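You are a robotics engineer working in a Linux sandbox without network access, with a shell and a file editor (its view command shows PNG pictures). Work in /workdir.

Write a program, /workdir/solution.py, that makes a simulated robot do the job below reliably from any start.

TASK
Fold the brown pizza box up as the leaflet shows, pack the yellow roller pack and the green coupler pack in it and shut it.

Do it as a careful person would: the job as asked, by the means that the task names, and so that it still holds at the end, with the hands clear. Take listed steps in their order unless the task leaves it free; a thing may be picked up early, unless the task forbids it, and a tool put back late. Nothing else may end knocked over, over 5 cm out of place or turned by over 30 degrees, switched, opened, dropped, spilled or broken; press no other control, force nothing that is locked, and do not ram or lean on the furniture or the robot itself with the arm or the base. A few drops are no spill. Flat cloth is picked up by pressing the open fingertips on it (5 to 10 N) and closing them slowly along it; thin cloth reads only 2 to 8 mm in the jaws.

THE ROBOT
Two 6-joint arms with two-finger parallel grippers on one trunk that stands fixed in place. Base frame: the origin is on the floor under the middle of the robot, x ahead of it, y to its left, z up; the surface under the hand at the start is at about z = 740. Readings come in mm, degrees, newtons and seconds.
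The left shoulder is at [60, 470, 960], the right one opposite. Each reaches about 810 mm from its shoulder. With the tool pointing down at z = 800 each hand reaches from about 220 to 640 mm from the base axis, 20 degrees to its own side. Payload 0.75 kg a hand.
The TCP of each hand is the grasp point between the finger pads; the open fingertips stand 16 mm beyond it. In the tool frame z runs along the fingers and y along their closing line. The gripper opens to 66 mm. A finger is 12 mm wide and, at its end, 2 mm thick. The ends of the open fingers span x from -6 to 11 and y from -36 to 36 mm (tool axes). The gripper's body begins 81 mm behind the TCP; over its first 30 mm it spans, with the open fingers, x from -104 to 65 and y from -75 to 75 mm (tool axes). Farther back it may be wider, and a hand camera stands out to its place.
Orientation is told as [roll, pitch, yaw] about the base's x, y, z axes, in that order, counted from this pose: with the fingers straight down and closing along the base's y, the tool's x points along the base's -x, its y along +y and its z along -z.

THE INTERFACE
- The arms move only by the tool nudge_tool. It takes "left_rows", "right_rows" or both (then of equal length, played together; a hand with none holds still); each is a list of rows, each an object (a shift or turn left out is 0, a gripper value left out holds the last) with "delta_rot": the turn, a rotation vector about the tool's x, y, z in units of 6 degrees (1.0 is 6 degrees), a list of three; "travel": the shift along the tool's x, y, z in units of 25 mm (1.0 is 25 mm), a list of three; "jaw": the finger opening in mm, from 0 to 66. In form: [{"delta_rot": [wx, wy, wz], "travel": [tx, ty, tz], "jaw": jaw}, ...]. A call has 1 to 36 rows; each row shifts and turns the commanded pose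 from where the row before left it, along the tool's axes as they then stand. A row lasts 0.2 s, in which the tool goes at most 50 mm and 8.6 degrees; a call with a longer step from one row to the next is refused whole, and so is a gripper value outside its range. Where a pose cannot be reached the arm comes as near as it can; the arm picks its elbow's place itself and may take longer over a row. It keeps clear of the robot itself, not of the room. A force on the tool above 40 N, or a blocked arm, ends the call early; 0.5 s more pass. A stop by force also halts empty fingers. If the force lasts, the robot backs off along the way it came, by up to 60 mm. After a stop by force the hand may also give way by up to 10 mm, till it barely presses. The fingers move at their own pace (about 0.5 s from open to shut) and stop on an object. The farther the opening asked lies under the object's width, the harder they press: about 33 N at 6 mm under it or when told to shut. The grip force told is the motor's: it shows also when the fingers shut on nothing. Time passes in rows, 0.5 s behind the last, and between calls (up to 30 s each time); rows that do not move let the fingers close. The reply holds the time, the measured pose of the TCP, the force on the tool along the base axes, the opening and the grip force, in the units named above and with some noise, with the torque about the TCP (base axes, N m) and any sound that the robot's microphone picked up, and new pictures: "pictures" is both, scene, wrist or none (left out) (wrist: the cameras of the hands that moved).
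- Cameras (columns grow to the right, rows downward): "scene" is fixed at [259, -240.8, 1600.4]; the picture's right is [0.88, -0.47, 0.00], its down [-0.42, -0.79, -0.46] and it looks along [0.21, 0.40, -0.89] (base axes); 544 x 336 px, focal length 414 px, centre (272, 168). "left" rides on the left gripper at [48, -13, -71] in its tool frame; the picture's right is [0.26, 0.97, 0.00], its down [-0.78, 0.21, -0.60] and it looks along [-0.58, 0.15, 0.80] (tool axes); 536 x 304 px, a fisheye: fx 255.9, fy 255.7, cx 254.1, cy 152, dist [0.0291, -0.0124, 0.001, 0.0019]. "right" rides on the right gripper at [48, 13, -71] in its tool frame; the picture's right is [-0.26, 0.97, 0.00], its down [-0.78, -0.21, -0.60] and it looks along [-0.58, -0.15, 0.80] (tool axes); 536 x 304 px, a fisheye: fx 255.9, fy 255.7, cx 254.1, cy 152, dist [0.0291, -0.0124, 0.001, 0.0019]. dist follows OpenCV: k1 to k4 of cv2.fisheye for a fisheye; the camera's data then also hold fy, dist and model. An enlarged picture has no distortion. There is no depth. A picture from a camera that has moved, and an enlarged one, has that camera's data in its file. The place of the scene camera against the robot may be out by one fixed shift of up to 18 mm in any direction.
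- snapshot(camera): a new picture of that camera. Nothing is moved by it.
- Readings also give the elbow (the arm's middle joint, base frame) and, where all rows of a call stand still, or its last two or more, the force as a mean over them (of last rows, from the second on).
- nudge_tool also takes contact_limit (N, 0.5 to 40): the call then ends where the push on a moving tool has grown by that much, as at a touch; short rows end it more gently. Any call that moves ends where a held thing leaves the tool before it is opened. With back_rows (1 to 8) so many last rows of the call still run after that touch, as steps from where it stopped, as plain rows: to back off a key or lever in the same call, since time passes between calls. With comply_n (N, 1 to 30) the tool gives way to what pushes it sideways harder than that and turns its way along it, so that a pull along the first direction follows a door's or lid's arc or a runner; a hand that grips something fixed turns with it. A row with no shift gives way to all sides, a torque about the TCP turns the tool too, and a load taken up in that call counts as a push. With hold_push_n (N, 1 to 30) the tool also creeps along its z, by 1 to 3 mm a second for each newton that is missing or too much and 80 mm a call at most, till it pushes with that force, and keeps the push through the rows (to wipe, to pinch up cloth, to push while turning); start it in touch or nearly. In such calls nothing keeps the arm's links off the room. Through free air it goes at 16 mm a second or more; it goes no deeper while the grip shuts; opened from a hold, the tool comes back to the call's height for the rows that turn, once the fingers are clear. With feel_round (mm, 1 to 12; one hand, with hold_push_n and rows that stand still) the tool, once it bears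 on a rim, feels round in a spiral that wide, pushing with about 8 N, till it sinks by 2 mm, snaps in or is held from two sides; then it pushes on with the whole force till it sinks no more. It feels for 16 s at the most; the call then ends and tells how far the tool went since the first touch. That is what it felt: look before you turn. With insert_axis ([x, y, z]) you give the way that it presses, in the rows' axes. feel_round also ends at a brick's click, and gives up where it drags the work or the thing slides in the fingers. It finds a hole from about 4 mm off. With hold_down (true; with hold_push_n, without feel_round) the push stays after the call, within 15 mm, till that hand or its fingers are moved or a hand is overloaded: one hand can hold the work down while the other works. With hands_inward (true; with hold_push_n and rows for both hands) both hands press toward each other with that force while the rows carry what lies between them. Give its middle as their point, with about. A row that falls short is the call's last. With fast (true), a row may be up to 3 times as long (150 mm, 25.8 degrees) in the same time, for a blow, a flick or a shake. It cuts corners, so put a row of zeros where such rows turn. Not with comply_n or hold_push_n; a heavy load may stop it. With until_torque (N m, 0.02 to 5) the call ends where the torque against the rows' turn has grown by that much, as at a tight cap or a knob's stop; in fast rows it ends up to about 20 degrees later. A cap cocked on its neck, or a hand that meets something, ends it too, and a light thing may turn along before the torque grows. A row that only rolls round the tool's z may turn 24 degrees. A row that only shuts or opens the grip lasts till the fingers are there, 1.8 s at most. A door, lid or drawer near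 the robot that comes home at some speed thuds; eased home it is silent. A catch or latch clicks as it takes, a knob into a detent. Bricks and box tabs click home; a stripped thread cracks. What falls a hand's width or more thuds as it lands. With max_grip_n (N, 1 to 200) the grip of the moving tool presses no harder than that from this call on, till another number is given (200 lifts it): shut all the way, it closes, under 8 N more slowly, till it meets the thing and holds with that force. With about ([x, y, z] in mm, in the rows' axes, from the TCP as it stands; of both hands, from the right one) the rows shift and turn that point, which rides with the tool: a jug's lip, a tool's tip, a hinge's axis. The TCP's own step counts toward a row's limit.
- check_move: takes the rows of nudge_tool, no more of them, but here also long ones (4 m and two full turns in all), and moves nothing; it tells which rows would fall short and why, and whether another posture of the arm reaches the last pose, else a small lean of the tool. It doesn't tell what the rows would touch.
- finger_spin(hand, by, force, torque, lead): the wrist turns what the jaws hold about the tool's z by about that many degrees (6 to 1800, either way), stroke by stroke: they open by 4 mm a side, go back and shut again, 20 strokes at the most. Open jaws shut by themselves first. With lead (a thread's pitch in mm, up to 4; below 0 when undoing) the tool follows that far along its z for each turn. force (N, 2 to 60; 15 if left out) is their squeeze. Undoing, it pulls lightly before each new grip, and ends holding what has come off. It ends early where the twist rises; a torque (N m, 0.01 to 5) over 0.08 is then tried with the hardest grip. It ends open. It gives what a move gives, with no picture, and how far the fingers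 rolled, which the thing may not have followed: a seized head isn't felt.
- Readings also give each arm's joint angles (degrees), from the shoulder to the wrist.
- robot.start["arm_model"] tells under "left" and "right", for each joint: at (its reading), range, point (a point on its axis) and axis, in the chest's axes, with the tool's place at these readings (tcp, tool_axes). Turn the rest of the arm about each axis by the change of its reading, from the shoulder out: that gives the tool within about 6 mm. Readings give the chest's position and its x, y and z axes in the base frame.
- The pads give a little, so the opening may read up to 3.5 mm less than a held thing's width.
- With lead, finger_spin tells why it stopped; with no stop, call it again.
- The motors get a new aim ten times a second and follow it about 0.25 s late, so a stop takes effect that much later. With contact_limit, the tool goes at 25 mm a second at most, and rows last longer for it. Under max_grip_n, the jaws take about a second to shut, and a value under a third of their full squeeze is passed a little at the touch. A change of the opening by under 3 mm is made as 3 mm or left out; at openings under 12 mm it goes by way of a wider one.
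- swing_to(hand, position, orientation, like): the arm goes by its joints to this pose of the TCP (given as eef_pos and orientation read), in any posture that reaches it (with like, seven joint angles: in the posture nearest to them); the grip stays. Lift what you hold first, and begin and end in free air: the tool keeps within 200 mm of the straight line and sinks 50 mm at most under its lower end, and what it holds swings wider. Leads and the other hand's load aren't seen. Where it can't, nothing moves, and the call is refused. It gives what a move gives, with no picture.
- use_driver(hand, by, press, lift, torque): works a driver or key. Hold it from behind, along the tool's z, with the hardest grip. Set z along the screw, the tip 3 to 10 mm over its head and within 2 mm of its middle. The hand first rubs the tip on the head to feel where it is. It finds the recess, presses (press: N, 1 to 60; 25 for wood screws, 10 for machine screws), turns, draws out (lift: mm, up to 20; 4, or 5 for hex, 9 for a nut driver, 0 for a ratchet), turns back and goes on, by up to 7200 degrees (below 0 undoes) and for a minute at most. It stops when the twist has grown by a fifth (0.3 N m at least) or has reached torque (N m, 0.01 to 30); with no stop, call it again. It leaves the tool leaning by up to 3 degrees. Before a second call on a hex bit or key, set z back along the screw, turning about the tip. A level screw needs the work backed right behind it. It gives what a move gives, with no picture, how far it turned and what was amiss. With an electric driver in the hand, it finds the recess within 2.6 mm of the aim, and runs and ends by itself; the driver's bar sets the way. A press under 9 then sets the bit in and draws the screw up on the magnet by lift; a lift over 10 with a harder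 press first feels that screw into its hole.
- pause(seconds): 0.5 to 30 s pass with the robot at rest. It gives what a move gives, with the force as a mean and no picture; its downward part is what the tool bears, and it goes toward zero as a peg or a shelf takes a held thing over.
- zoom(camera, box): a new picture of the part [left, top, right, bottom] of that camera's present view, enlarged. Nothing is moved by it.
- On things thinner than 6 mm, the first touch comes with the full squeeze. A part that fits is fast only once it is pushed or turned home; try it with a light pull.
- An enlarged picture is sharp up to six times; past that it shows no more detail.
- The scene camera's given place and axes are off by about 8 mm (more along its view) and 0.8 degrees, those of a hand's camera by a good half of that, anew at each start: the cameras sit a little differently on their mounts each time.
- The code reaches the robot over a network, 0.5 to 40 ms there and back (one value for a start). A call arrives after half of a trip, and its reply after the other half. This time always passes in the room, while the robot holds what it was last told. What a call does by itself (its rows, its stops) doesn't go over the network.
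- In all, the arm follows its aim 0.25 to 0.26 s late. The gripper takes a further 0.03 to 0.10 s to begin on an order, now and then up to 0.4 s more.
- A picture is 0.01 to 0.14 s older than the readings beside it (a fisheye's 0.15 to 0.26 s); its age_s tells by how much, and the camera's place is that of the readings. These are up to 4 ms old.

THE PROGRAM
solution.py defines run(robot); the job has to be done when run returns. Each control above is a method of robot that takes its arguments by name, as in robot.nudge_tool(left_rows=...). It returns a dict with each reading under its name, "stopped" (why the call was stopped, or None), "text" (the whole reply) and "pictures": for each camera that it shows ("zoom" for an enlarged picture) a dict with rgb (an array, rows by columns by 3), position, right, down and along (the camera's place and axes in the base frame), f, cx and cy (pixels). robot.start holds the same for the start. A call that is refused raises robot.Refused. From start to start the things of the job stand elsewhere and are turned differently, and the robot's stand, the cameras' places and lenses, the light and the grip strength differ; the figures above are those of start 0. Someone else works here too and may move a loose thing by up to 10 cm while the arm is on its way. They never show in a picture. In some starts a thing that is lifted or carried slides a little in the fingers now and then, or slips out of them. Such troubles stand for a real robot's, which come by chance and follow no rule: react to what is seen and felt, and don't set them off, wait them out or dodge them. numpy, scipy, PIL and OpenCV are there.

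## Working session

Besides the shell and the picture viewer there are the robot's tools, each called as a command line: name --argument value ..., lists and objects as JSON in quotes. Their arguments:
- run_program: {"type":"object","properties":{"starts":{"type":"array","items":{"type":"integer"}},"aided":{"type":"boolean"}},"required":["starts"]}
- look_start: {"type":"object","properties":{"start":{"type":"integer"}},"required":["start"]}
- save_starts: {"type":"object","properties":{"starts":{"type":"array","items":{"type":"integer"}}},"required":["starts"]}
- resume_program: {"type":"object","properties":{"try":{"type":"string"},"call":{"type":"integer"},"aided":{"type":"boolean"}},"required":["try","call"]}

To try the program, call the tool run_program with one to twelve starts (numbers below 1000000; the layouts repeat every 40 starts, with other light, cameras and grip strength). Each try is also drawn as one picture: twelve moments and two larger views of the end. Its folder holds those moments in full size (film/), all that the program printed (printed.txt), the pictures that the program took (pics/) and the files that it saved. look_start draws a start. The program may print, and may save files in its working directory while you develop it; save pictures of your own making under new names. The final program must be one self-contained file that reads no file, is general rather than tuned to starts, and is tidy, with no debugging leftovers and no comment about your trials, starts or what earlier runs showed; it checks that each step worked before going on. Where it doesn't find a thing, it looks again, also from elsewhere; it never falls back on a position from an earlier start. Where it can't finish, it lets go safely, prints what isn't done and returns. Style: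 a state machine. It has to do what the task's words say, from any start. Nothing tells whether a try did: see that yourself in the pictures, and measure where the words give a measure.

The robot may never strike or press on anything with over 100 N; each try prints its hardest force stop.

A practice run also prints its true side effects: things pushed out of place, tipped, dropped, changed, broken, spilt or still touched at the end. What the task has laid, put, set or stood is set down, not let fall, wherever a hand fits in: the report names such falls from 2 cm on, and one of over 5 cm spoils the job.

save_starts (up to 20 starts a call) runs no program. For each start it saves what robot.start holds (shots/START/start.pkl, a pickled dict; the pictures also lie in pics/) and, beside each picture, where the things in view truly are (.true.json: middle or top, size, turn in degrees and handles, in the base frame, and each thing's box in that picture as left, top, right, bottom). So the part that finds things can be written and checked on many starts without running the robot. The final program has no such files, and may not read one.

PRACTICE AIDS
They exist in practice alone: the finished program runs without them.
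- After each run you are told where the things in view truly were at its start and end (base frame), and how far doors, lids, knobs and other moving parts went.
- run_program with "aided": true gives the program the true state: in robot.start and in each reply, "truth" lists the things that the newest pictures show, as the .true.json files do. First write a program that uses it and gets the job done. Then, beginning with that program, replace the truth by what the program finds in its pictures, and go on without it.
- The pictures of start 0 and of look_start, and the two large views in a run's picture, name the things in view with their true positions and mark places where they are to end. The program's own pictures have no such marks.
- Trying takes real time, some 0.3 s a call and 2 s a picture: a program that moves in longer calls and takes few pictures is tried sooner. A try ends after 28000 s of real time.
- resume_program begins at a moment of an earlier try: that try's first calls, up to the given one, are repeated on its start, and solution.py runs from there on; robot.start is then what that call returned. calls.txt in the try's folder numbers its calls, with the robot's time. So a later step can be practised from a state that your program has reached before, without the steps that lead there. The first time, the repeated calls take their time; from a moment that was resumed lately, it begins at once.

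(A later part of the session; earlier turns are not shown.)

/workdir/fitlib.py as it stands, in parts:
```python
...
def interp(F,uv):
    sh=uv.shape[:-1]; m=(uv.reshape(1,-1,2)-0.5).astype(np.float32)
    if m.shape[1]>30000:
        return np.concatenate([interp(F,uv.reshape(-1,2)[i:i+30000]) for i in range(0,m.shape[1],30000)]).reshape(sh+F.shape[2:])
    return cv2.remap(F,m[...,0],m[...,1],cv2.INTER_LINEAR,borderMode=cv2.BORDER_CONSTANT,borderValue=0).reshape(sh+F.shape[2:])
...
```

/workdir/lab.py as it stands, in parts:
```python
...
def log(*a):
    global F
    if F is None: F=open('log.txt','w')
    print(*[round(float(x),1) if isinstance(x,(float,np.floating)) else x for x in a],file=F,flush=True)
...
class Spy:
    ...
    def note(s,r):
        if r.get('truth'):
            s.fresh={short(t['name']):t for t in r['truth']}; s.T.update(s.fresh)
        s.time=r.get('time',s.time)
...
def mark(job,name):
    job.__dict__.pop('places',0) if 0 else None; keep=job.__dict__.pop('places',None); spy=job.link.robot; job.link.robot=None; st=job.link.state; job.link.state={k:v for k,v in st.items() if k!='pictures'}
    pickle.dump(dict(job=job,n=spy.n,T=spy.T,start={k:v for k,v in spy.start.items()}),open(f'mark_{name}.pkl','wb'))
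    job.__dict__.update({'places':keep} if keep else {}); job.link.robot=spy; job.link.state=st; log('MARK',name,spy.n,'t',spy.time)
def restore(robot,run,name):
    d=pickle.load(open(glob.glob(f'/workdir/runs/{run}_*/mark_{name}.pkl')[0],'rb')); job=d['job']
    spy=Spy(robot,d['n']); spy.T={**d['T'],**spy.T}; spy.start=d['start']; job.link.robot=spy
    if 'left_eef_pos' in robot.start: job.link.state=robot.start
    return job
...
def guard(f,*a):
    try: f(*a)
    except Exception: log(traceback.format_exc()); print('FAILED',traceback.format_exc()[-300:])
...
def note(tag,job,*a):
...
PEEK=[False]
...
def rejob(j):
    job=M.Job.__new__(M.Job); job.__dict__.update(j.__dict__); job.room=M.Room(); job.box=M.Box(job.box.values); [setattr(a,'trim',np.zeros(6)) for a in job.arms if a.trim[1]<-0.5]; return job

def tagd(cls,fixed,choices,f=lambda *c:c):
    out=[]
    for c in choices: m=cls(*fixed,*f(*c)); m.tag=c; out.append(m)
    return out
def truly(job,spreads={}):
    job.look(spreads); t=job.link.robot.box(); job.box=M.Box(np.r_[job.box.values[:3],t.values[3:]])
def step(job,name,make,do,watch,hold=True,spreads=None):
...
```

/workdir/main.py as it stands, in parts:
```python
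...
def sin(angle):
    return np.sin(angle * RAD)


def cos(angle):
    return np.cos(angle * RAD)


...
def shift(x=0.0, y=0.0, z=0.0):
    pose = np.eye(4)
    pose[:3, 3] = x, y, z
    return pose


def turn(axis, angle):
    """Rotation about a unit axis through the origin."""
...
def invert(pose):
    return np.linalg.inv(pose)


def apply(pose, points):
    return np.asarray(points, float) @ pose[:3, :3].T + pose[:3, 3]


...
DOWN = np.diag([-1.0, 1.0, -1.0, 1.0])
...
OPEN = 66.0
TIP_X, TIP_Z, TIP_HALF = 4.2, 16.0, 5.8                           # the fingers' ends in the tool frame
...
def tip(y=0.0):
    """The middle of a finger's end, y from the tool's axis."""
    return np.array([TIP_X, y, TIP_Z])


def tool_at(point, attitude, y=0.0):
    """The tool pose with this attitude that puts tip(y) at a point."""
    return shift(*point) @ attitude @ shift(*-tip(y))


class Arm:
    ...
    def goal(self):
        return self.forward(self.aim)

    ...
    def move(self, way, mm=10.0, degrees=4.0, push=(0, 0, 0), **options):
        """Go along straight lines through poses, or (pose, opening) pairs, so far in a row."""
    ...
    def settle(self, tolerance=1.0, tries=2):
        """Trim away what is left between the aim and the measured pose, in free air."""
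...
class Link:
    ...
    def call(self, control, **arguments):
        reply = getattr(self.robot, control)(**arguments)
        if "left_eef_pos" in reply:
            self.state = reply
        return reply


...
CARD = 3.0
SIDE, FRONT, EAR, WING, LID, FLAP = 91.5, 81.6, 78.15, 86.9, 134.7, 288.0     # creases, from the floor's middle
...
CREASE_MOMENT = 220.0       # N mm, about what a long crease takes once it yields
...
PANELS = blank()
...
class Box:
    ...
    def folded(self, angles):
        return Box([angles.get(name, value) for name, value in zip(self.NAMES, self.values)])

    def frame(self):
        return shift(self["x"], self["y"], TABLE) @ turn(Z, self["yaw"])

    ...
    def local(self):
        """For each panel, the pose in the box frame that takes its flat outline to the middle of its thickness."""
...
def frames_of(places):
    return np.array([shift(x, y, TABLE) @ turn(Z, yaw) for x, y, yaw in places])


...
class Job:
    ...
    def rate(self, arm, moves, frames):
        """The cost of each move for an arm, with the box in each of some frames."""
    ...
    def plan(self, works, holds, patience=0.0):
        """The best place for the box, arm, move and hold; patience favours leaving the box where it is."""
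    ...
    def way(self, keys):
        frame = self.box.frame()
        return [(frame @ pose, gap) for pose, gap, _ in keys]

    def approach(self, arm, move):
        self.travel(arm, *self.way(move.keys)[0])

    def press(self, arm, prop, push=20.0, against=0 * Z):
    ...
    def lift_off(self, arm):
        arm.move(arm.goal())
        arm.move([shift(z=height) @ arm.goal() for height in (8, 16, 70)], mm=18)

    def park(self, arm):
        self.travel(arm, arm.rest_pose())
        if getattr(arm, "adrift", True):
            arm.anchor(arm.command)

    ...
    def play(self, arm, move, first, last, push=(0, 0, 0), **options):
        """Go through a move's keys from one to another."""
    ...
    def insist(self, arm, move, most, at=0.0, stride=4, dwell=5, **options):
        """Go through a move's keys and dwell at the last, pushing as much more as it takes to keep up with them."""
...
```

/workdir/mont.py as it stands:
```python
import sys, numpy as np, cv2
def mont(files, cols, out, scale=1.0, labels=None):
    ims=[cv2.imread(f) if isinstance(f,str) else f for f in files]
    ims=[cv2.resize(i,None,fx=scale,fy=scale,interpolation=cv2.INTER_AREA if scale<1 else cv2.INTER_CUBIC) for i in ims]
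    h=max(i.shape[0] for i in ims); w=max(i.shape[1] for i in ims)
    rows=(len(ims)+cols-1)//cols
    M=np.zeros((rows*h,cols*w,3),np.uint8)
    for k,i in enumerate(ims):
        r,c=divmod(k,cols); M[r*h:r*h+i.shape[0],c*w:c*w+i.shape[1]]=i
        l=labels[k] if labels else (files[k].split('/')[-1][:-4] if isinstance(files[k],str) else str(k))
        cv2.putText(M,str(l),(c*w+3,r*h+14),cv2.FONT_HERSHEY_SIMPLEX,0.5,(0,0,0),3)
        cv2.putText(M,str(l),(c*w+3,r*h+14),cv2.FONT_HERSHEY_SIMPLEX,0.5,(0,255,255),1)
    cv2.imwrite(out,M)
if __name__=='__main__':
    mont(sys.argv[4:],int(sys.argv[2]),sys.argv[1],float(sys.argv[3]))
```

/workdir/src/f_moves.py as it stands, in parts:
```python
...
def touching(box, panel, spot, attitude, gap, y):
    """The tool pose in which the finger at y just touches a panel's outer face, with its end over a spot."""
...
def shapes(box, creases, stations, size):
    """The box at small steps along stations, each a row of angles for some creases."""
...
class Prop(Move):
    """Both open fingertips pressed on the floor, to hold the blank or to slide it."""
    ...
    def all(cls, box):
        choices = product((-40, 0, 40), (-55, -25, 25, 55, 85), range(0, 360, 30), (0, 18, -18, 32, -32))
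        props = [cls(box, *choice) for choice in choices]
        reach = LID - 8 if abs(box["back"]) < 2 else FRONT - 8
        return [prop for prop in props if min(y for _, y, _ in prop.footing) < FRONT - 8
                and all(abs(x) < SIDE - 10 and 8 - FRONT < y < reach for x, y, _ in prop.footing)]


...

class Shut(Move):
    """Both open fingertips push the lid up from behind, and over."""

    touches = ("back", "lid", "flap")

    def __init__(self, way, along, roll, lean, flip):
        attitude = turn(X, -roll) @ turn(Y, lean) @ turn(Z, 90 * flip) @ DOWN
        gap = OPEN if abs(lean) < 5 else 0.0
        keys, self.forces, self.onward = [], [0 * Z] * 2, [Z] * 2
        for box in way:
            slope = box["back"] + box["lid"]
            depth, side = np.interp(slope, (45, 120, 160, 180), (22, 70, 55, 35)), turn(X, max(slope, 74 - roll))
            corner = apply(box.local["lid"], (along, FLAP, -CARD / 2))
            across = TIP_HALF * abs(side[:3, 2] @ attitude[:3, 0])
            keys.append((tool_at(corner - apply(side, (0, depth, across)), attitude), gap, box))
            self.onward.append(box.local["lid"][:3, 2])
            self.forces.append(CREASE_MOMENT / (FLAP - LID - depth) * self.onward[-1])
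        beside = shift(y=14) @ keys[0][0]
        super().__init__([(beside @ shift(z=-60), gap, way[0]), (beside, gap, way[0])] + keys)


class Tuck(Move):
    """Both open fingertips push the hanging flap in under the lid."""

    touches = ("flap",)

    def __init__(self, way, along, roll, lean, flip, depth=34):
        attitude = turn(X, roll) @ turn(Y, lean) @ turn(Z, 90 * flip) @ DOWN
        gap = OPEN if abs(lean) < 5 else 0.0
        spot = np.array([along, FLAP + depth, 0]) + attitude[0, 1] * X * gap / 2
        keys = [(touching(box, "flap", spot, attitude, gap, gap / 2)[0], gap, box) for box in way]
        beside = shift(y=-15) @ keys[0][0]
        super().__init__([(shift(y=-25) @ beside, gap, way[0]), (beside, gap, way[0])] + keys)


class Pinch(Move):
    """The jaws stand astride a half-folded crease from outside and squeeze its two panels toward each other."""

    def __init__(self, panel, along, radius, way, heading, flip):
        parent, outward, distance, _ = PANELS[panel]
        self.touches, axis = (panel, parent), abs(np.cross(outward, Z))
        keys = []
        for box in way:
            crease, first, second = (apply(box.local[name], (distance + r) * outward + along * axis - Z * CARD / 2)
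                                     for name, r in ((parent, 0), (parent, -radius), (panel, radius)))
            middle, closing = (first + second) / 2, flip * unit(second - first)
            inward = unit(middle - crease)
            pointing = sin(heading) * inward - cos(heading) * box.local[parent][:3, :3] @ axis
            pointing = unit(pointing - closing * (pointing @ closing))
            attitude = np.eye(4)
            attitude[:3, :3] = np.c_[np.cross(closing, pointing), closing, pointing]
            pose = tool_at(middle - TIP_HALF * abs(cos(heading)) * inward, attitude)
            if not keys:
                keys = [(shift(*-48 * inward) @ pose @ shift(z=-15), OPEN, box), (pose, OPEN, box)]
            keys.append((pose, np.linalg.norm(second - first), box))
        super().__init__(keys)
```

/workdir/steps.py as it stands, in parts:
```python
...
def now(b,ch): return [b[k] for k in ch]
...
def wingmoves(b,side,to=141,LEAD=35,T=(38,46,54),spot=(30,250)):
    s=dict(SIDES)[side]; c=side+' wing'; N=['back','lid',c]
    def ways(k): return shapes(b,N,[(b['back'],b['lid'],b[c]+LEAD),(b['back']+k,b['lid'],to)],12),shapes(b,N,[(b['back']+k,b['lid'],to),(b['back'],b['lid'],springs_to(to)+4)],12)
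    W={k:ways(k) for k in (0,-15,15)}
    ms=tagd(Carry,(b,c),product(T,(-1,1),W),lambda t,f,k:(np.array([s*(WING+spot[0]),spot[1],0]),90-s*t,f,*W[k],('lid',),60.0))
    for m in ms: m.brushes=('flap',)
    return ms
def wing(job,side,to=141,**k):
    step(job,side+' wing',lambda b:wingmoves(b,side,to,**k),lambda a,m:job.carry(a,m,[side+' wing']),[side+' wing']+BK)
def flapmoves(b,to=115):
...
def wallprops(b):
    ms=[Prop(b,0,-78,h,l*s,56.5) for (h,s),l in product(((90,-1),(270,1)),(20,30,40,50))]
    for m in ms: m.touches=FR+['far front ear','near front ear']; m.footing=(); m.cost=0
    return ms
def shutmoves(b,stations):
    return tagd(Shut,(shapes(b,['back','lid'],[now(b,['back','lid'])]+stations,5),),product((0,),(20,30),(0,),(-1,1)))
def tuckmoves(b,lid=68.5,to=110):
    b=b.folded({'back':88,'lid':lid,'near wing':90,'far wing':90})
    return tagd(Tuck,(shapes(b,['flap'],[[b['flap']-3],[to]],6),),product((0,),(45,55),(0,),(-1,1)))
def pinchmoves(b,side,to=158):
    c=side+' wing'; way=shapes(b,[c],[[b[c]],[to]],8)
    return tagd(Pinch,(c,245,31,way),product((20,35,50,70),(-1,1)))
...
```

View /workdir/view/m.png

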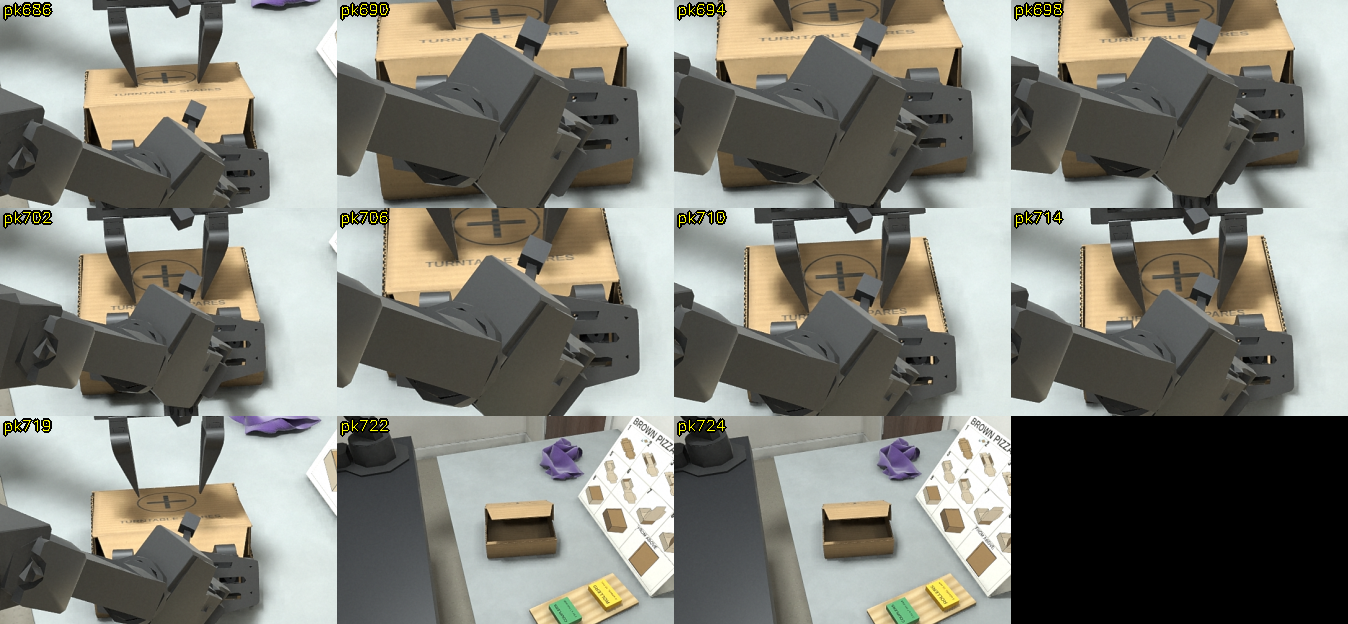

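```bash
cd /workdir && python3 - <<'EOF'
s=open('src/f_moves.py').read()
a=s.index("class Shut(Move)"); b=s.index("class Pinch(Move)")
s=s[:a]+'''class Shut(Move):
    """One fingertip pushes the lid up from behind, and over; the other ends up behind the back wall, as a stop."""

    touches = ("back", "lid", "flap")

    def __init__(self, way, along, roll, lean, flip):
        attitude = turn(X, -roll) @ turn(Y, lean) @ turn(Z, 90 - 90 * flip) @ DOWN
        self.at = -flip * OPEN / 2
        keys, self.forces, self.onward = [], [0 * Z] * 2, [Z] * 2
        for box in way:
            slope = box["back"] + box["lid"]
            depth, side = np.interp(slope, (45, 125, 155, 180), (22, 85, 94, 99)), turn(X, max(slope, 69 + 42 - roll - 42))
            corner = apply(box.local["lid"], (along, FLAP, -CARD / 2))
            across = TIP_HALF * abs(side[:3, 2] @ attitude[:3, 0]) + 2 * max(0.0, -flip * side[:3, 2] @ attitude[:3, 1])
            keys.append((tool_at(corner - apply(side, (0, depth, across)), attitude, self.at), OPEN, box))
            self.onward.append(box.local["lid"][:3, 2])
            self.forces.append(CREASE_MOMENT / (FLAP - LID - depth) * self.onward[-1])
        beside = shift(y=14) @ keys[0][0]
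        super().__init__([(beside @ shift(z=-60), OPEN, way[0]), (beside, OPEN, way[0])] + keys)


class Tuck(Move):
    """Both open fingertips push the hanging flap in under the lid, and go down with it."""

    touches = ("flap",)

    def __init__(self, way, roll, flip, depth=30):
        attitude = turn(X, roll) @ turn(Z, 90 * flip) @ DOWN
        spot = np.array([0, FLAP + depth, 0]) + attitude[0, 1] * X * OPEN / 2
        keys = [(touching(box, "flap", spot, attitude, OPEN, OPEN / 2)[0], OPEN, box) for box in way]
        beside = shift(y=-15) @ keys[0][0]
        super().__init__([(shift(y=-25) @ beside, OPEN, way[0]), (beside, OPEN, way[0])] + keys)


'''.replace("69 + 42 - roll - 42","69 - roll + 0")+s[b:]
s=s.replace("max(slope, 69 - roll + 0)","max(slope, 111 - roll)")
open('src/f_moves.py','w').write(s)
s=open('steps.py').read()
a=s.index("def shutmoves"); b=s.index("def pinchmoves")
s=s[:a]+'''def shutmoves(b,stations):
    return tagd(Shut,(shapes(b,['back','lid'],[now(b,['back','lid'])]+stations,5),),product((0,),(32,),(0,-15,15),(-1,1)))
def tuckmoves(b):
    b=b.folded({'back':90,'near wing':90,'far wing':90})
    return tagd(Tuck,(shapes(b,['lid','flap'],[(67,b['flap']-3),(67,110),(71,108),(75,105)],7),),product((35,45),(-1,1)))
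'''+s[b:]
open('steps.py','w').write(s)
EOF
cat > t12.py <<'EOF'
from steps import *
import pickle
job=rejob(pickle.load(open('runs/055_start6/mark_flap.pkl','rb'))['job'])
b=job.box
S=shutmoves(b,[(55,18),(90,22),(90,90)]); T=tuckmoves(b); P=wallprops(b)
fr=frames_of([b.values[:3],(340,60,0),(340,160,0),(400,100,0)])
for ms,arm in((S,0),(T,1)):
    print([m.crowding for m in ms]); print(job.rate(job.arms[arm],ms,fr))
for k in S[0].keys[::3]: print(k[2]['back'],k[2]['lid'],apply(k[0],tip(S[0].at)),apply(k[0],tip(-S[0].at)))
for k in T[0].keys: print(k[2]['lid'],k[2]['flap'],apply(k[0],tip()))
EOF
python3 t12.py
```

```text
[0.0, 0.0, 0.0, 0.0, 0.0, 0.0]
[[ inf  0.  18.2  2.1  inf  0. ]
 [ inf  3.5  inf  inf  inf  0. ]
 [20.7  0.  19.7 14.3  inf  0. ]
 [ inf  0.   inf  inf  inf  0. ]]
[np.float64(14.93999419725921), np.float64(14.93999419725921), np.float64(18.461203627047365), np.float64(18.528787309901816)]
[[24.3 23.2 33.3 33.2]
 [21.8 21.2 25.  25.2]
 [16.9 16.  27.  26.6]
 [14.9 14.9 20.5 20.3]]
33.5 13.0 [  0.  275.7 168.7] [  0.  331.7 133.8]
37.083333333333336 13.833333333333334 [  0.  218.5 125. ] [  0.  274.5  90.1]
47.833333333333336 16.333333333333332 [  0.  180.2 141.4] [  0.  236.1 106.4]
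59.375 18.5 [  0.  135.  149.4] [  0.  191.  114.4]
72.5 20.0 [  0.   96.6 146.1] [  0.  152.6 111.1]
85.625 21.5 [  0.   64.1 134. ] [  0. 120.  99.]
90.0 31.714285714285715 [  0.   46.4 116.2] [  0.  102.3  81.2]
90.0 46.285714285714285 [  0.   36.  100.8] [ 0.  92.  65.9]
90.0 60.857142857142854 [ 0.  29.5 85.4] [ 0.  85.4 50.4]
90.0 75.42857142857143 [ 0.  26.6 70.4] [ 0.  82.6 35.5]
90.0 90.0 [ 0.  27.3 56.1] [ 0.  83.3 21.1]
67.0 63.0 [  -0.  -123.8   96.8]
67.0 63.0 [ -0.  -98.8  96.8]
67.0 63.0 [ -0.  -83.8  96.8]
67.0 69.71428571428571 [ -0.  -82.   94.5]
67.0 76.42857142857143 [ -0.  -80.1  92.4]
67.0 83.14285714285714 [ -0.  -77.9  90.5]
67.0 89.85714285714286 [ -0.  -75.5  88.7]
67.0 96.57142857142857 [ -0.  -72.9  87.2]
67.0 103.28571428571428 [ -0.  -70.1  85.9]
67.0 110.0 [ -0.  -67.1  84.9]
71.0 108.0 [ -0.  -70.1  74.6]
75.0 105.0 [ -0.  -72.7  64.3]
```

```bash
cd /workdir && cat > solution.py <<'EOF'
import sys; sys.path.insert(0,'/workdir')
from steps import *
def run(robot): guard(body,robot)
def body(robot):
    job=rejob(restore(robot,'055','flap')); PEEK[0]=True; job.watch=BK+['near wing','far wing']; spy=job.link.robot
    L,R=job.arms; b=job.box
    place,arm,S,P=job.plan([m for m in shutmoves(b,[(55,18),(90,22),(90,48)]) if m.tag[2]==0],wallprops(b),patience=50)
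    job.press(R,P,12,against=2*Y); truly(job); b=job.box
    job.approach(L,S); job.play(L,S,1,1,mm=14); L.settle(2.0); note('beside',job,L)
    job.insist(L,S,3,S.at,stride=4,dwell=1,mm=8); log(spy.box().values[:3])
    def leg(a,z): return Shut(shapes(b,['back','lid'],[(90,a),(90,z)],4),*S.tag)
    Ts=tuckmoves(b); r=job.rate(R,Ts,frames_of([b.values[:3]]))[0]; T=Ts[r.argmin()]; log(r,T.tag)
    R.move(R.goal()); R.move(b.frame()@shift(0,-25,12)@invert(b.frame())@R.goal()); R.move(job.way(T.keys)[0],mm=14); R.settle(1.5)
    note('waiting',job,R); log(spy.box().values[:3])
    job.insist(L,leg(48,67),3,S.at,stride=3,dwell=1,mm=6); log(spy.box().values[:3])
    n=len(T.keys); f=b.frame()[:3,:3]
    for k in range(1,n-2,3): job.play(R,T,k,min(k+2,n-3),push=f@(4*Y)*k/n,mm=5,rest=1); log(spy.box().values[:3])
    for k,(a,z) in zip((n-2,n-1),((67,71),(71,75))):
        job.play(R,T,k,k,push=f@(4*Y),mm=5); job.insist(L,leg(a,z),4,S.at,stride=2,dwell=0,mm=5)
    job.insist(L,leg(75,79),4,S.at,stride=2,dwell=1,mm=5); log(spy.box().values[:3])
    R.move(b.frame()@shift(0,-45,15)@invert(b.frame())@R.goal()); note('away',job,R)
    job.insist(L,leg(79,90),10,S.at,stride=2,dwell=3,mm=5); log(spy.box().values[:3])
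    L.move(L.goal(),push=-14*Z,at=S.at,rest=3); note('pressed',job,L)
    L.move(L.goal()); L.move(b.frame()@shift(0,6,8)@invert(b.frame())@L.goal()); job.lift_off(L); note('off',job,L); job.park(R); job.park(L); note('parked',job,L)
    job.link.call('pause',seconds=20); note('later',job,L); mark(job,'shut')
EOF
```

```text
(no output)
```

resume_program --try "055_start6" --call 641 --aided true

```text
start 6: the program ran to its end; ended at 1141 s after 81 calls; force stops 5, the hardest at 40 N; side effects: none; picture: runs/058_start6/film.png
truly, at the start (base frame, mm): brown pizza box middle [380.0, 126.0, 741.0], turned -5.0 degrees; yellow roller pack middle [556.0, -203.0, 757.0], turned 99.0 degrees; brown pizza box inside top [381.0, 128.0, 743.0], turned -5.0 degrees; green coupler pack middle [447.0, -221.0, 757.0], turned 99.0 degrees; brown pizza box back wall middle [390.0, 234.0, 741.0], turned to -0.0 degrees (shut 90.0, open 0.0); brown pizza box left back ear middle [272.0, 244.0, 741.0], turned to 0.0 degrees (shut 90.0, open 0.0); brown pizza box left side middle [263.0, 136.0, 741.0], turned to -0.0 degrees (shut 90.0, open 0.0); brown pizza box right back ear middle [507.0, 224.0, 741.0], turned to 0.0 degrees (shut 90.0, open 0.0); brown pizza box right side middle [498.0, 117.0, 741.0], turned to 0.0 degrees (shut 90.0, open 0.0); brown pizza box lid middle [398.0, 337.0, 741.0], turned to 0.0 degrees (shut 90.0, open 0.0); brown pizza box front wall middle [371.0, 19.0, 741.0], turned to -0.0 degrees (shut 90.0, open 0.0); brown pizza box left lid wing middle [291.0, 349.0, 741.0], turned to 0.0 degrees (shut 90.0, open 0.0); brown pizza box left front ear middle [254.0, 29.0, 741.0], turned to -0.0 degrees (shut 90.0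, open 0.0); brown pizza box right lid wing middle [506.0, 331.0, 741.0], turned to 0.0 degrees (shut 90.0, open 0.0); brown pizza box wall top middle [369.0, -11.0, 741.0], turned to -0.0 degrees (shut 90.0, open 0.0); brown pizza box right front ear middle [489.0, 9.0, 741.0], turned to -0.0 degrees (shut 90.0, open 0.0)
truly, at the end (base frame, mm): brown pizza box middle [410.0, -36.0, 741.0], turned -10.0 degrees; yellow roller pack middle [556.0, -203.0, 757.0], turned 99.0 degrees; brown pizza box inside top [410.0, -34.0, 743.0], turned -10.0 degrees; green coupler pack middle [447.0, -221.0, 757.0], turned 99.0 degrees
truly, parts that move: brown pizza box back wall turns from 90 (shut) to 0 (open) degrees: -0 at the start, -0 to 90.7 on the way, 53.4 at the end; brown pizza box left back ear turns from 90 (shut) to 0 (open) degrees: 0 at the start, 0 to 96 on the way, 86.4 at the end; brown pizza box left side turns from 90 (shut) to 0 (open) degrees: -0 at the start, -0 to 89.8 on the way, 88.6 at the end; brown pizza box right back ear turns from 90 (shut) to 0 (open) degrees: 0 at the start, 0 to 96 on the way, 87.4 at the end; brown pizza box right side turns from 90 (shut) to 0 (open) degrees: 0 at the start, 0 to 90 on the way, 90 at the end; brown pizza box lid turns from 90 (shut) to 0 (open) degrees: 0 at the start, 0 to 40.3 on the way, 21 at the end; brown pizza box front wall turns from 90 (shut) to 0 (open) degrees: -0 at the start, -0 to 90.5 on the way, 89.5 at the end; brown pizza box left lid wing turns from 90 (shut) to 0 (open) degrees: 0 at the start, 0 to 84.2 on the way, 75.9 at the end
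```

```bash
cd /workdir && d=$(ls -d runs/* | tail -1); cut -c1-190 $d/log.txt; python3 mont.py view/m.png 4 0.62 $(ls $d/pk*.png | tail -20 | awk 'NR%2==0 || NR>17')
```

```text
plan 13.2 [427.5  77.1 -14.5] left (0, 32, 0, 1) crowd 0.0 hold [  0. -78.] 0
648 look [427.4  76.6 -14.3] err [ 0.6 -3.4 -0.4] fit 68  | front=90 top=81 inner=98 back=33 lid=13 flap=66 FW=90 FWg=87 FFE=90 FBE=86 NW=90 NWg=84 NFE=90 NBE=85
  651 play e [ 0 -3  0] g 66 F 5 [34, 13, 66] | back=33 lid=13 flap=66 NWg=84 FWg=87
  653 beside e [ 0 -1 -2] g 66 F 5 | back=33 lid=13 flap=66 NWg=84 FWg=87
  655 insist e [-1 -3  4] g 66 F 13 [44, 16, 66] 0.0 | back=46 lid=16 flap=66 NWg=84 FWg=87
  657 insist e [-1  0  0] g 66 F 5 [59, 18, 66] -1.4 | back=60 lid=19 flap=66 NWg=84 FWg=87
  659 insist e [0 0 3] g 66 F 10 [77, 20, 66] -1.3 | back=77 lid=22 flap=66 NWg=84 FWg=87
  661 insist e [-1 -1  1] g 66 F 10 [90, 26, 66] -1.3 | back=90 lid=27 flap=66 NWg=84 FWg=87
  663 insist e [0 2 5] g 66 F 14 [90, 44, 66] -1.4 | back=90 lid=40 flap=66 NWg=84 FWg=87
  665 insist e [2 3 9] g 66 F 24 [90, 48, 66] 1.3 | back=91 lid=40 flap=66 NWg=82 FWg=87
  667 insist e [2 3 9] g 66 F 23 [90, 48, 66] 3.0 | back=91 lid=40 flap=66 NWg=80 FWg=87
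[428.  80. -14.]
[22.9 21.8 31.6 31.4] (35, 1)
  673 waiting e [0 2 3] g 66 F 3 | back=91 lid=40 flap=66 NWg=79 FWg=87
[429.4  74.  -13.9]
  675 insist e [ 6  1 16] g 66 F 21 [90, 56, 66] 0.0 | back=91 lid=40 flap=66 NWg=79 FWg=87
  677 insist e [10  1 25] g 66 F 32 [90, 67, 66] 3.0 | back=91 lid=40 flap=66 NWg=78 FWg=87
  679 insist e [10  1 25] g 66 F 31 [90, 67, 66] 3.0 | back=91 lid=40 flap=66 NWg=78 FWg=87
[433.   66.  -12.7]
  681 play e [1 1 1] g 66 F 10 [70] | back=91 lid=40 flap=66 NWg=78 FWg=87
[433.   65.6 -12.9]
  683 play e [1 2 1] g 66 F 10 [90] | back=91 lid=40 flap=66 NWg=77 FWg=87
[433.   65.6 -12.9]
  685 play e [-1  3  2] g 66 F 11 [110] | back=91 lid=40 flap=66 NWg=77 FWg=87
[433.   65.4 -12.9]
  687 play e [-1  6  4] g 66 F 3 [108] | back=91 lid=40 flap=66 NWg=77 FWg=87
  689 insist e [11  1 29] g 66 F 33 [90, 71, 66] 0.0 | back=91 lid=40 flap=66 NWg=77 FWg=87
  691 play e [-1  4  4] g 66 F 4 [105] | back=91 lid=40 flap=66 NWg=77 FWg=87
  693 insist e [12  1 33] g 66 F 38 [90, 75, 66] 0.0 | back=91 lid=40 flap=66 NWg=77 FWg=87
  ! 694 nudge_tool stopped in row 2 (left hand): the force on the tool passed its limit at 40 N (the readings are from after the stop); the commanded pose is now the measured one
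  695 insist e [0 0 0] g 66 F 5 [90, 79, 66] 0.0 | back=91 lid=40 flap=66 NWg=77 FWg=87
  ! 696 nudge_tool stopped in row 10 (left hand): the force on the tool passed its limit at 40 N (the readings are from after the stop); the commanded pose is now the measured one
  697 insist e [0 0 0] g 66 F 3 [90, 79, 66] 0.0 | back=90 lid=40 flap=66 NWg=77 FWg=87
[435.4  61.4 -13. ]
  699 away e [1 2 8] g 66 F 12 | back=90 lid=40 flap=66 NWg=77 FWg=87
  ! 700 nudge_tool stopped in row 8 (left hand): the force on the tool passed its limit at 40 N (the readings are from after the stop); the commanded pose is now the measured one
  701 insist e [0 0 0] g 66 F 2 [90, 83, 66] 0.0 | back=90 lid=40 flap=66 NWg=76 FWg=87
  ! 702 nudge_tool stopped in row 9 (left hand): the force on the tool passed its limit at 40 N (the readings are from after the stop); the commanded pose is now the measured one
  703 insist e [0 0 0] g 66 F 4 [90, 90, 66] 0.0 | back=90 lid=40 flap=66 NWg=76 FWg=87
  705 insist e [19 11 32] g 66 F 41 [90, 90, 66] 0.0 | back=91 lid=40 flap=66 NWg=76 FWg=87
  ! 706 nudge_tool stopped in row 1 (left hand): the force on the tool passed its limit at 40 N (the readings are from after the stop); the commanded pose is now the measured one
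  707 insist e [0 0 0] g 66 F 8 [90, 90, 66] 10.0 | back=90 lid=40 flap=66 NWg=76 FWg=87
  709 insist e [17 23 17] g 66 F 37 [90, 90, 66] 10.0 | back=90 lid=40 flap=66 NWg=76 FWg=87
[436.4  57.4 -13. ]
  711 pressed e [17 23 16] g 66 F 37 | back=90 lid=40 flap=66 NWg=76 FWg=87
  716 off e [ 1  5 -2] g 66 F 6 | back=53 lid=21 flap=65 NWg=76 FWg=87
  720 parked e [0 0 0] g 66 F 2 | back=53 lid=21 flap=65 NWg=76 FWg=87
  722 later e [ 0  0 -2] g 66 F 2 | back=53 lid=21 flap=65 NWg=76 FWg=87
MARK shut 722 t 1141.1
```

View /workdir/view/m.png

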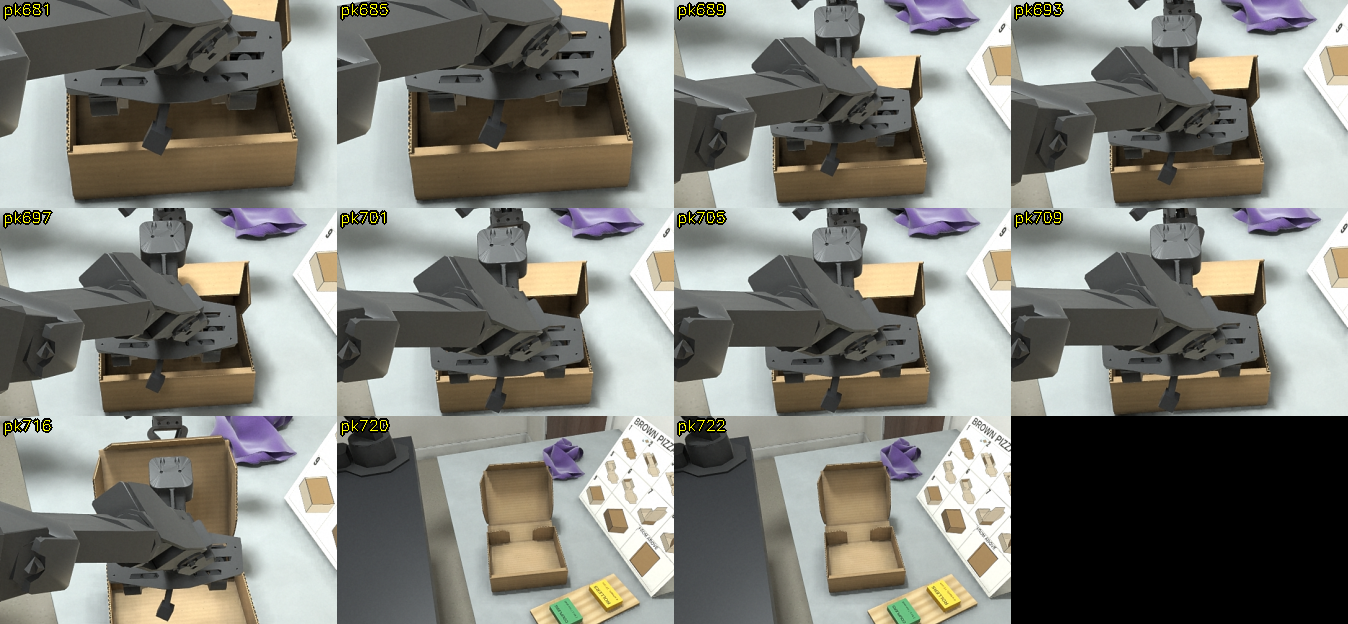

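```bash
cd /workdir && python3 - <<'EOF'
s=open('src/f_moves.py').read()
a=s.index("class Pinch(Move)")
s=s[:a]+'''class Pinch(Move):
    """With one finger under the lid, the other pushes a standing wing inward and squeezes it down on the lid."""

    RADIUS, ALONG = 35.0, 243.0

    def __init__(self, wing, way, heading, roll, flip):
        outward = PANELS[wing][1]
        self.touches, s = (wing, "lid", "flap"), outward[0]
        attitude = turn(Y, s * roll) @ turn(Z, -s * heading) @ turn(X, 90) @ turn(Z, 90 - 90 * flip)
        keys = []
        for box in way:
            lid = box.local["lid"]
            spot = apply(invert(lid) @ box.local[wing], (WING + self.RADIUS) * outward + (0, self.ALONG, -CARD / 2))
            gap = min(OPEN, (spot[2] + CARD / 2) / cos(roll) + np.interp(box[wing], (105, 135), (9, 0)))
            end = spot + TIP_HALF * (cos(roll) * outward - sin(roll) * Z)
            keys.append((lid @ tool_at(end, attitude, flip * gap / 2), gap, box))
        beside = shift(*12 * outward) @ keys[0][0]
        super().__init__([(shift(*25 * outward) @ beside @ shift(z=-35), keys[0][1], way[0]), (beside, keys[0][1], way[0])] + keys)
'''
open('src/f_moves.py','w').write(s)
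s=open('steps.py').read()
a=s.index("def pinchmoves")
s=s[:a]+'''def pinchmoves(b,side,to=160):
    c=side+' wing'; way=shapes(b,[c],[[b[c]],[to]],8)
    return tagd(Pinch,(c,way),product((18,30),(0,12,24),(-1,1)))
def holds(b): return Prop.all(b)+wallprops(b)
def pinch(job,side,to=160): step(job,side+' pinch',lambda b:pinchmoves(b,side,to),job.pinch,[side+' wing']+BK,hold=holds)
'''
s=s.replace("[side+' wing']),[side+' wing']+BK)","[side+' wing']),[side+' wing']+BK,hold=holds)").replace("    for m in ms: m.brushes=('flap',)\n","")
open('steps.py','w').write(s)
EOF
cat > t12.py <<'EOF'
from steps import *
import pickle
job=rejob(pickle.load(open('runs/054_start6/mark_lidlift.pkl','rb'))['job'])
b0=job.box; L=job.arms[0]
places=[(290,75,0),(340,60,0),(340,160,0),(400,100,0),(340,100,25),(340,100,-25)]
fr=frames_of(places)
for bk,lid in((35,10),(43,14),(46,22)):
  b=b0.folded({'back':bk,'lid':lid,'flap':0,'near wing':70,'far wing':70}); print('---',bk,lid)
  for side in('near','far'):
    ms=pinchmoves(b,side); r=job.rate(L,ms,fr); print(side,'pinch',r.min(axis=1),[ms[k].tag for k in r.argmin(axis=1)],np.array([m.crowding for m in ms]))
    ms=wingmoves(b.folded({side+' wing':0}),side,122,T=(20,30,40,50,60)); r=job.rate(L,ms,fr); print(side,'carry',r.min(axis=1),[ms[k].tag for k in r.argmin(axis=1)])
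m=pinchmoves(b,'far')[3]; print(m.tag)
for p,g,bb in m.keys[::2]: q=invert(bb.local['lid'])@p; print(bb['far wing'],apply(q,tip(g/2)),apply(q,tip(-g/2)),q[:3,2])
EOF
python3 t12.py
```

```text
--- 35 10
near pinch [ inf  inf  inf  inf  inf 12.3] [(18, 0, -1), (18, 0, -1), (18, 0, -1), (18, 0, -1), (18, 0, -1), (30, 24, -1)] [14.7  inf 16.2  inf 17.2  inf  3.3  inf  5.7  inf  7.3  inf]
near carry [ inf 15.   inf 15.3  inf  5.6] [(20, -1, 0), (50, 1, 0), (20, -1, 0), (60, 1, 0), (20, -1, 0), (30, -1, 0)]
far pinch [21.8 34.8 24.6  inf 17.4  inf] [(30, 0, 1), (18, 0, 1), (30, 0, 1), (18, 0, -1), (30, 0, 1), (18, 0, -1)] [ inf 14.7  inf 16.2  inf 17.2  inf  3.3  inf  5.7  inf  7.3]
far carry [0.  0.  0.  2.4 0.  inf] [(30, 1, 15), (30, 1, -15), (30, 1, 0), (30, 1, 0), (30, 1, 15), (20, -1, 0)]
--- 43 14
near pinch [ inf  inf  inf 34.4 54.5 16.9] [(18, 0, -1), (18, 0, -1), (18, 0, -1), (18, 24, -1), (18, 12, -1), (30, 24, -1)] [14.7  inf 16.2  inf 17.2  inf  3.3  inf  5.7  inf  7.3  inf]
near carry [ 0.8  0.  17.9  4.4  0.   8.4] [(60, 1, 0), (60, 1, 0), (60, 1, 0), (60, 1, 0), (50, 1, 0), (30, -1, 0)]
far pinch [inf inf inf inf inf inf] [(18, 0, -1), (18, 0, -1), (18, 0, -1), (18, 0, -1), (18, 0, -1), (18, 0, -1)] [ inf 14.7  inf 16.2  inf 17.2  inf  3.3  inf  5.7  inf  7.3]
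far carry [ 2.6 11.4  0.2 18.9  0.   inf] [(40, -1, 0), (30, 1, 0), (30, 1, 0), (20, 1, 0), (50, -1, 0), (20, -1, 0)]
--- 46 22
near pinch [20.3 20.4 35.  26.8 12.5 18.2] [(30, 0, -1), (30, 0, -1), (18, 0, -1), (18, 0, -1), (30, 12, -1), (18, 0, -1)] [14.7  inf 16.2  inf 17.2  inf  3.3  inf  5.7  inf  7.3  inf]
near carry [0.  0.  8.4 0.  0.  6.1] [(50, 1, 0), (50, 1, 0), (60, 1, 0), (30, -1, -15), (50, 1, 0), (30, -1, 0)]
far pinch [22.9 19.2 29.3 28.5 18.3  inf] [(30, 24, 1), (30, 24, 1), (30, 24, 1), (18, 24, 1), (30, 24, 1), (18, 0, -1)] [ inf 14.7  inf 16.2  inf 17.2  inf  3.3  inf  5.7  inf  7.3]
far carry [11.8 27.5 11.6 34.2  2.6  inf] [(40, -1, 0), (30, -1, 0), (30, 1, 0), (20, 1, 0), (40, -1, 0), (20, -1, 0)]
(18, 12, 1)
70.0 [153.5 276.3  28.9] [144.5 276.3 -13.8] [-0.3 -1.   0.1]
70.0 [106.  243.   31.2] [ 96.9 243.  -11.5] [-0.3 -1.   0.1]
85.0 [ 97.1 243.   33.5] [ 87.5 243.  -11.5] [-0.3 -1.   0.1]
100.0 [ 88.  243.   33.5] [ 78.4 243.  -11.5] [-0.3 -1.   0.1]
115.0 [ 79.1 243.   31.1] [ 70.7 243.   -8.6] [-0.3 -1.   0.1]
130.0 [ 71.2 243.   26.6] [ 64.7 243.   -4.2] [-0.3 -1.   0.1]
145.0 [ 64.8 243.   20.1] [ 59.9 243.   -2.7] [-0.3 -1.   0.1]
160.0 [ 60.2 243.   12.2] [ 57.  243.   -2.7] [-0.3 -1.   0.1]
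```

```bash
cd /workdir; ls; wc -l src/*.py *.py | tail -40; cat solution.py
```

```text
__pycache__
build.py
cal6.pkl
cal6b.pkl
dev.py
fitlib.py
kin.py
lab.py
log.txt
main.py
mont.py
pics
runs
shots
solution.py
src
src_old
start0
steps.py
t1.py
t10.py
t11.py
t12.py
t2.py
t3.py
t4.py
t5.py
t6.py
t7.py
t8.py
t9.py
util.py
view
    84 src/a_geom.py
   266 src/b_arm.py
   149 src/c_card.py
   231 src/d_see.py
   139 src/e_sight.py
   297 src/f_moves.py
   346 src/g_job.py
     5 build.py
   149 dev.py
    58 fitlib.py
    39 kin.py
    99 lab.py
  1512 main.py
    15 mont.py
    25 solution.py
    94 steps.py
    21 t1.py
    13 t10.py
    10 t11.py
    13 t12.py
    46 t2.py
    40 t3.py
    42 t4.py
     9 t5.py
    14 t6.py
    45 t7.py
     6 t8.py
    47 t9.py
    25 util.py
  3839 total
import sys; sys.path.insert(0,'/workdir')
from steps import *
def run(robot): guard(body,robot)
def body(robot):
    job=rejob(restore(robot,'055','flap')); PEEK[0]=True; job.watch=BK+['near wing','far wing']; spy=job.link.robot
    L,R=job.arms; b=job.box
    place,arm,S,P=job.plan([m for m in shutmoves(b,[(55,18),(90,22),(90,48)]) if m.tag[2]==0],wallprops(b),patience=50)
    job.press(R,P,12,against=2*Y); truly(job); b=job.box
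    job.approach(L,S); job.play(L,S,1,1,mm=14); L.settle(2.0); note('beside',job,L)
    job.insist(L,S,3,S.at,stride=4,dwell=1,mm=8); log(spy.box().values[:3])
    def leg(a,z): return Shut(shapes(b,['back','lid'],[(90,a),(90,z)],4),*S.tag)
    Ts=tuckmoves(b); r=job.rate(R,Ts,frames_of([b.values[:3]]))[0]; T=Ts[r.argmin()]; log(r,T.tag)
    R.move(R.goal()); R.move(b.frame()@shift(0,-25,12)@invert(b.frame())@R.goal()); R.move(job.way(T.keys)[0],mm=14); R.settle(1.5)
    note('waiting',job,R); log(spy.box().values[:3])
    job.insist(L,leg(48,67),3,S.at,stride=3,dwell=1,mm=6); log(spy.box().values[:3])
    n=len(T.keys); f=b.frame()[:3,:3]
    for k in range(1,n-2,3): job.play(R,T,k,min(k+2,n-3),push=f@(4*Y)*k/n,mm=5,rest=1); log(spy.box().values[:3])
    for k,(a,z) in zip((n-2,n-1),((67,71),(71,75))):
        job.play(R,T,k,k,push=f@(4*Y),mm=5); job.insist(L,leg(a,z),4,S.at,stride=2,dwell=0,mm=5)
    job.insist(L,leg(75,79),4,S.at,stride=2,dwell=1,mm=5); log(spy.box().values[:3])
    R.move(b.frame()@shift(0,-45,15)@invert(b.frame())@R.goal()); note('away',job,R)
    job.insist(L,leg(79,90),10,S.at,stride=2,dwell=3,mm=5); log(spy.box().values[:3])
    L.move(L.goal(),push=-14*Z,at=S.at,rest=3); note('pressed',job,L)
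    L.move(L.goal()); L.move(b.frame()@shift(0,6,8)@invert(b.frame())@L.goal()); job.lift_off(L); note('off',job,L); job.park(R); job.park(L); note('parked',job,L)
    job.link.call('pause',seconds=20); note('later',job,L); mark(job,'shut')
```

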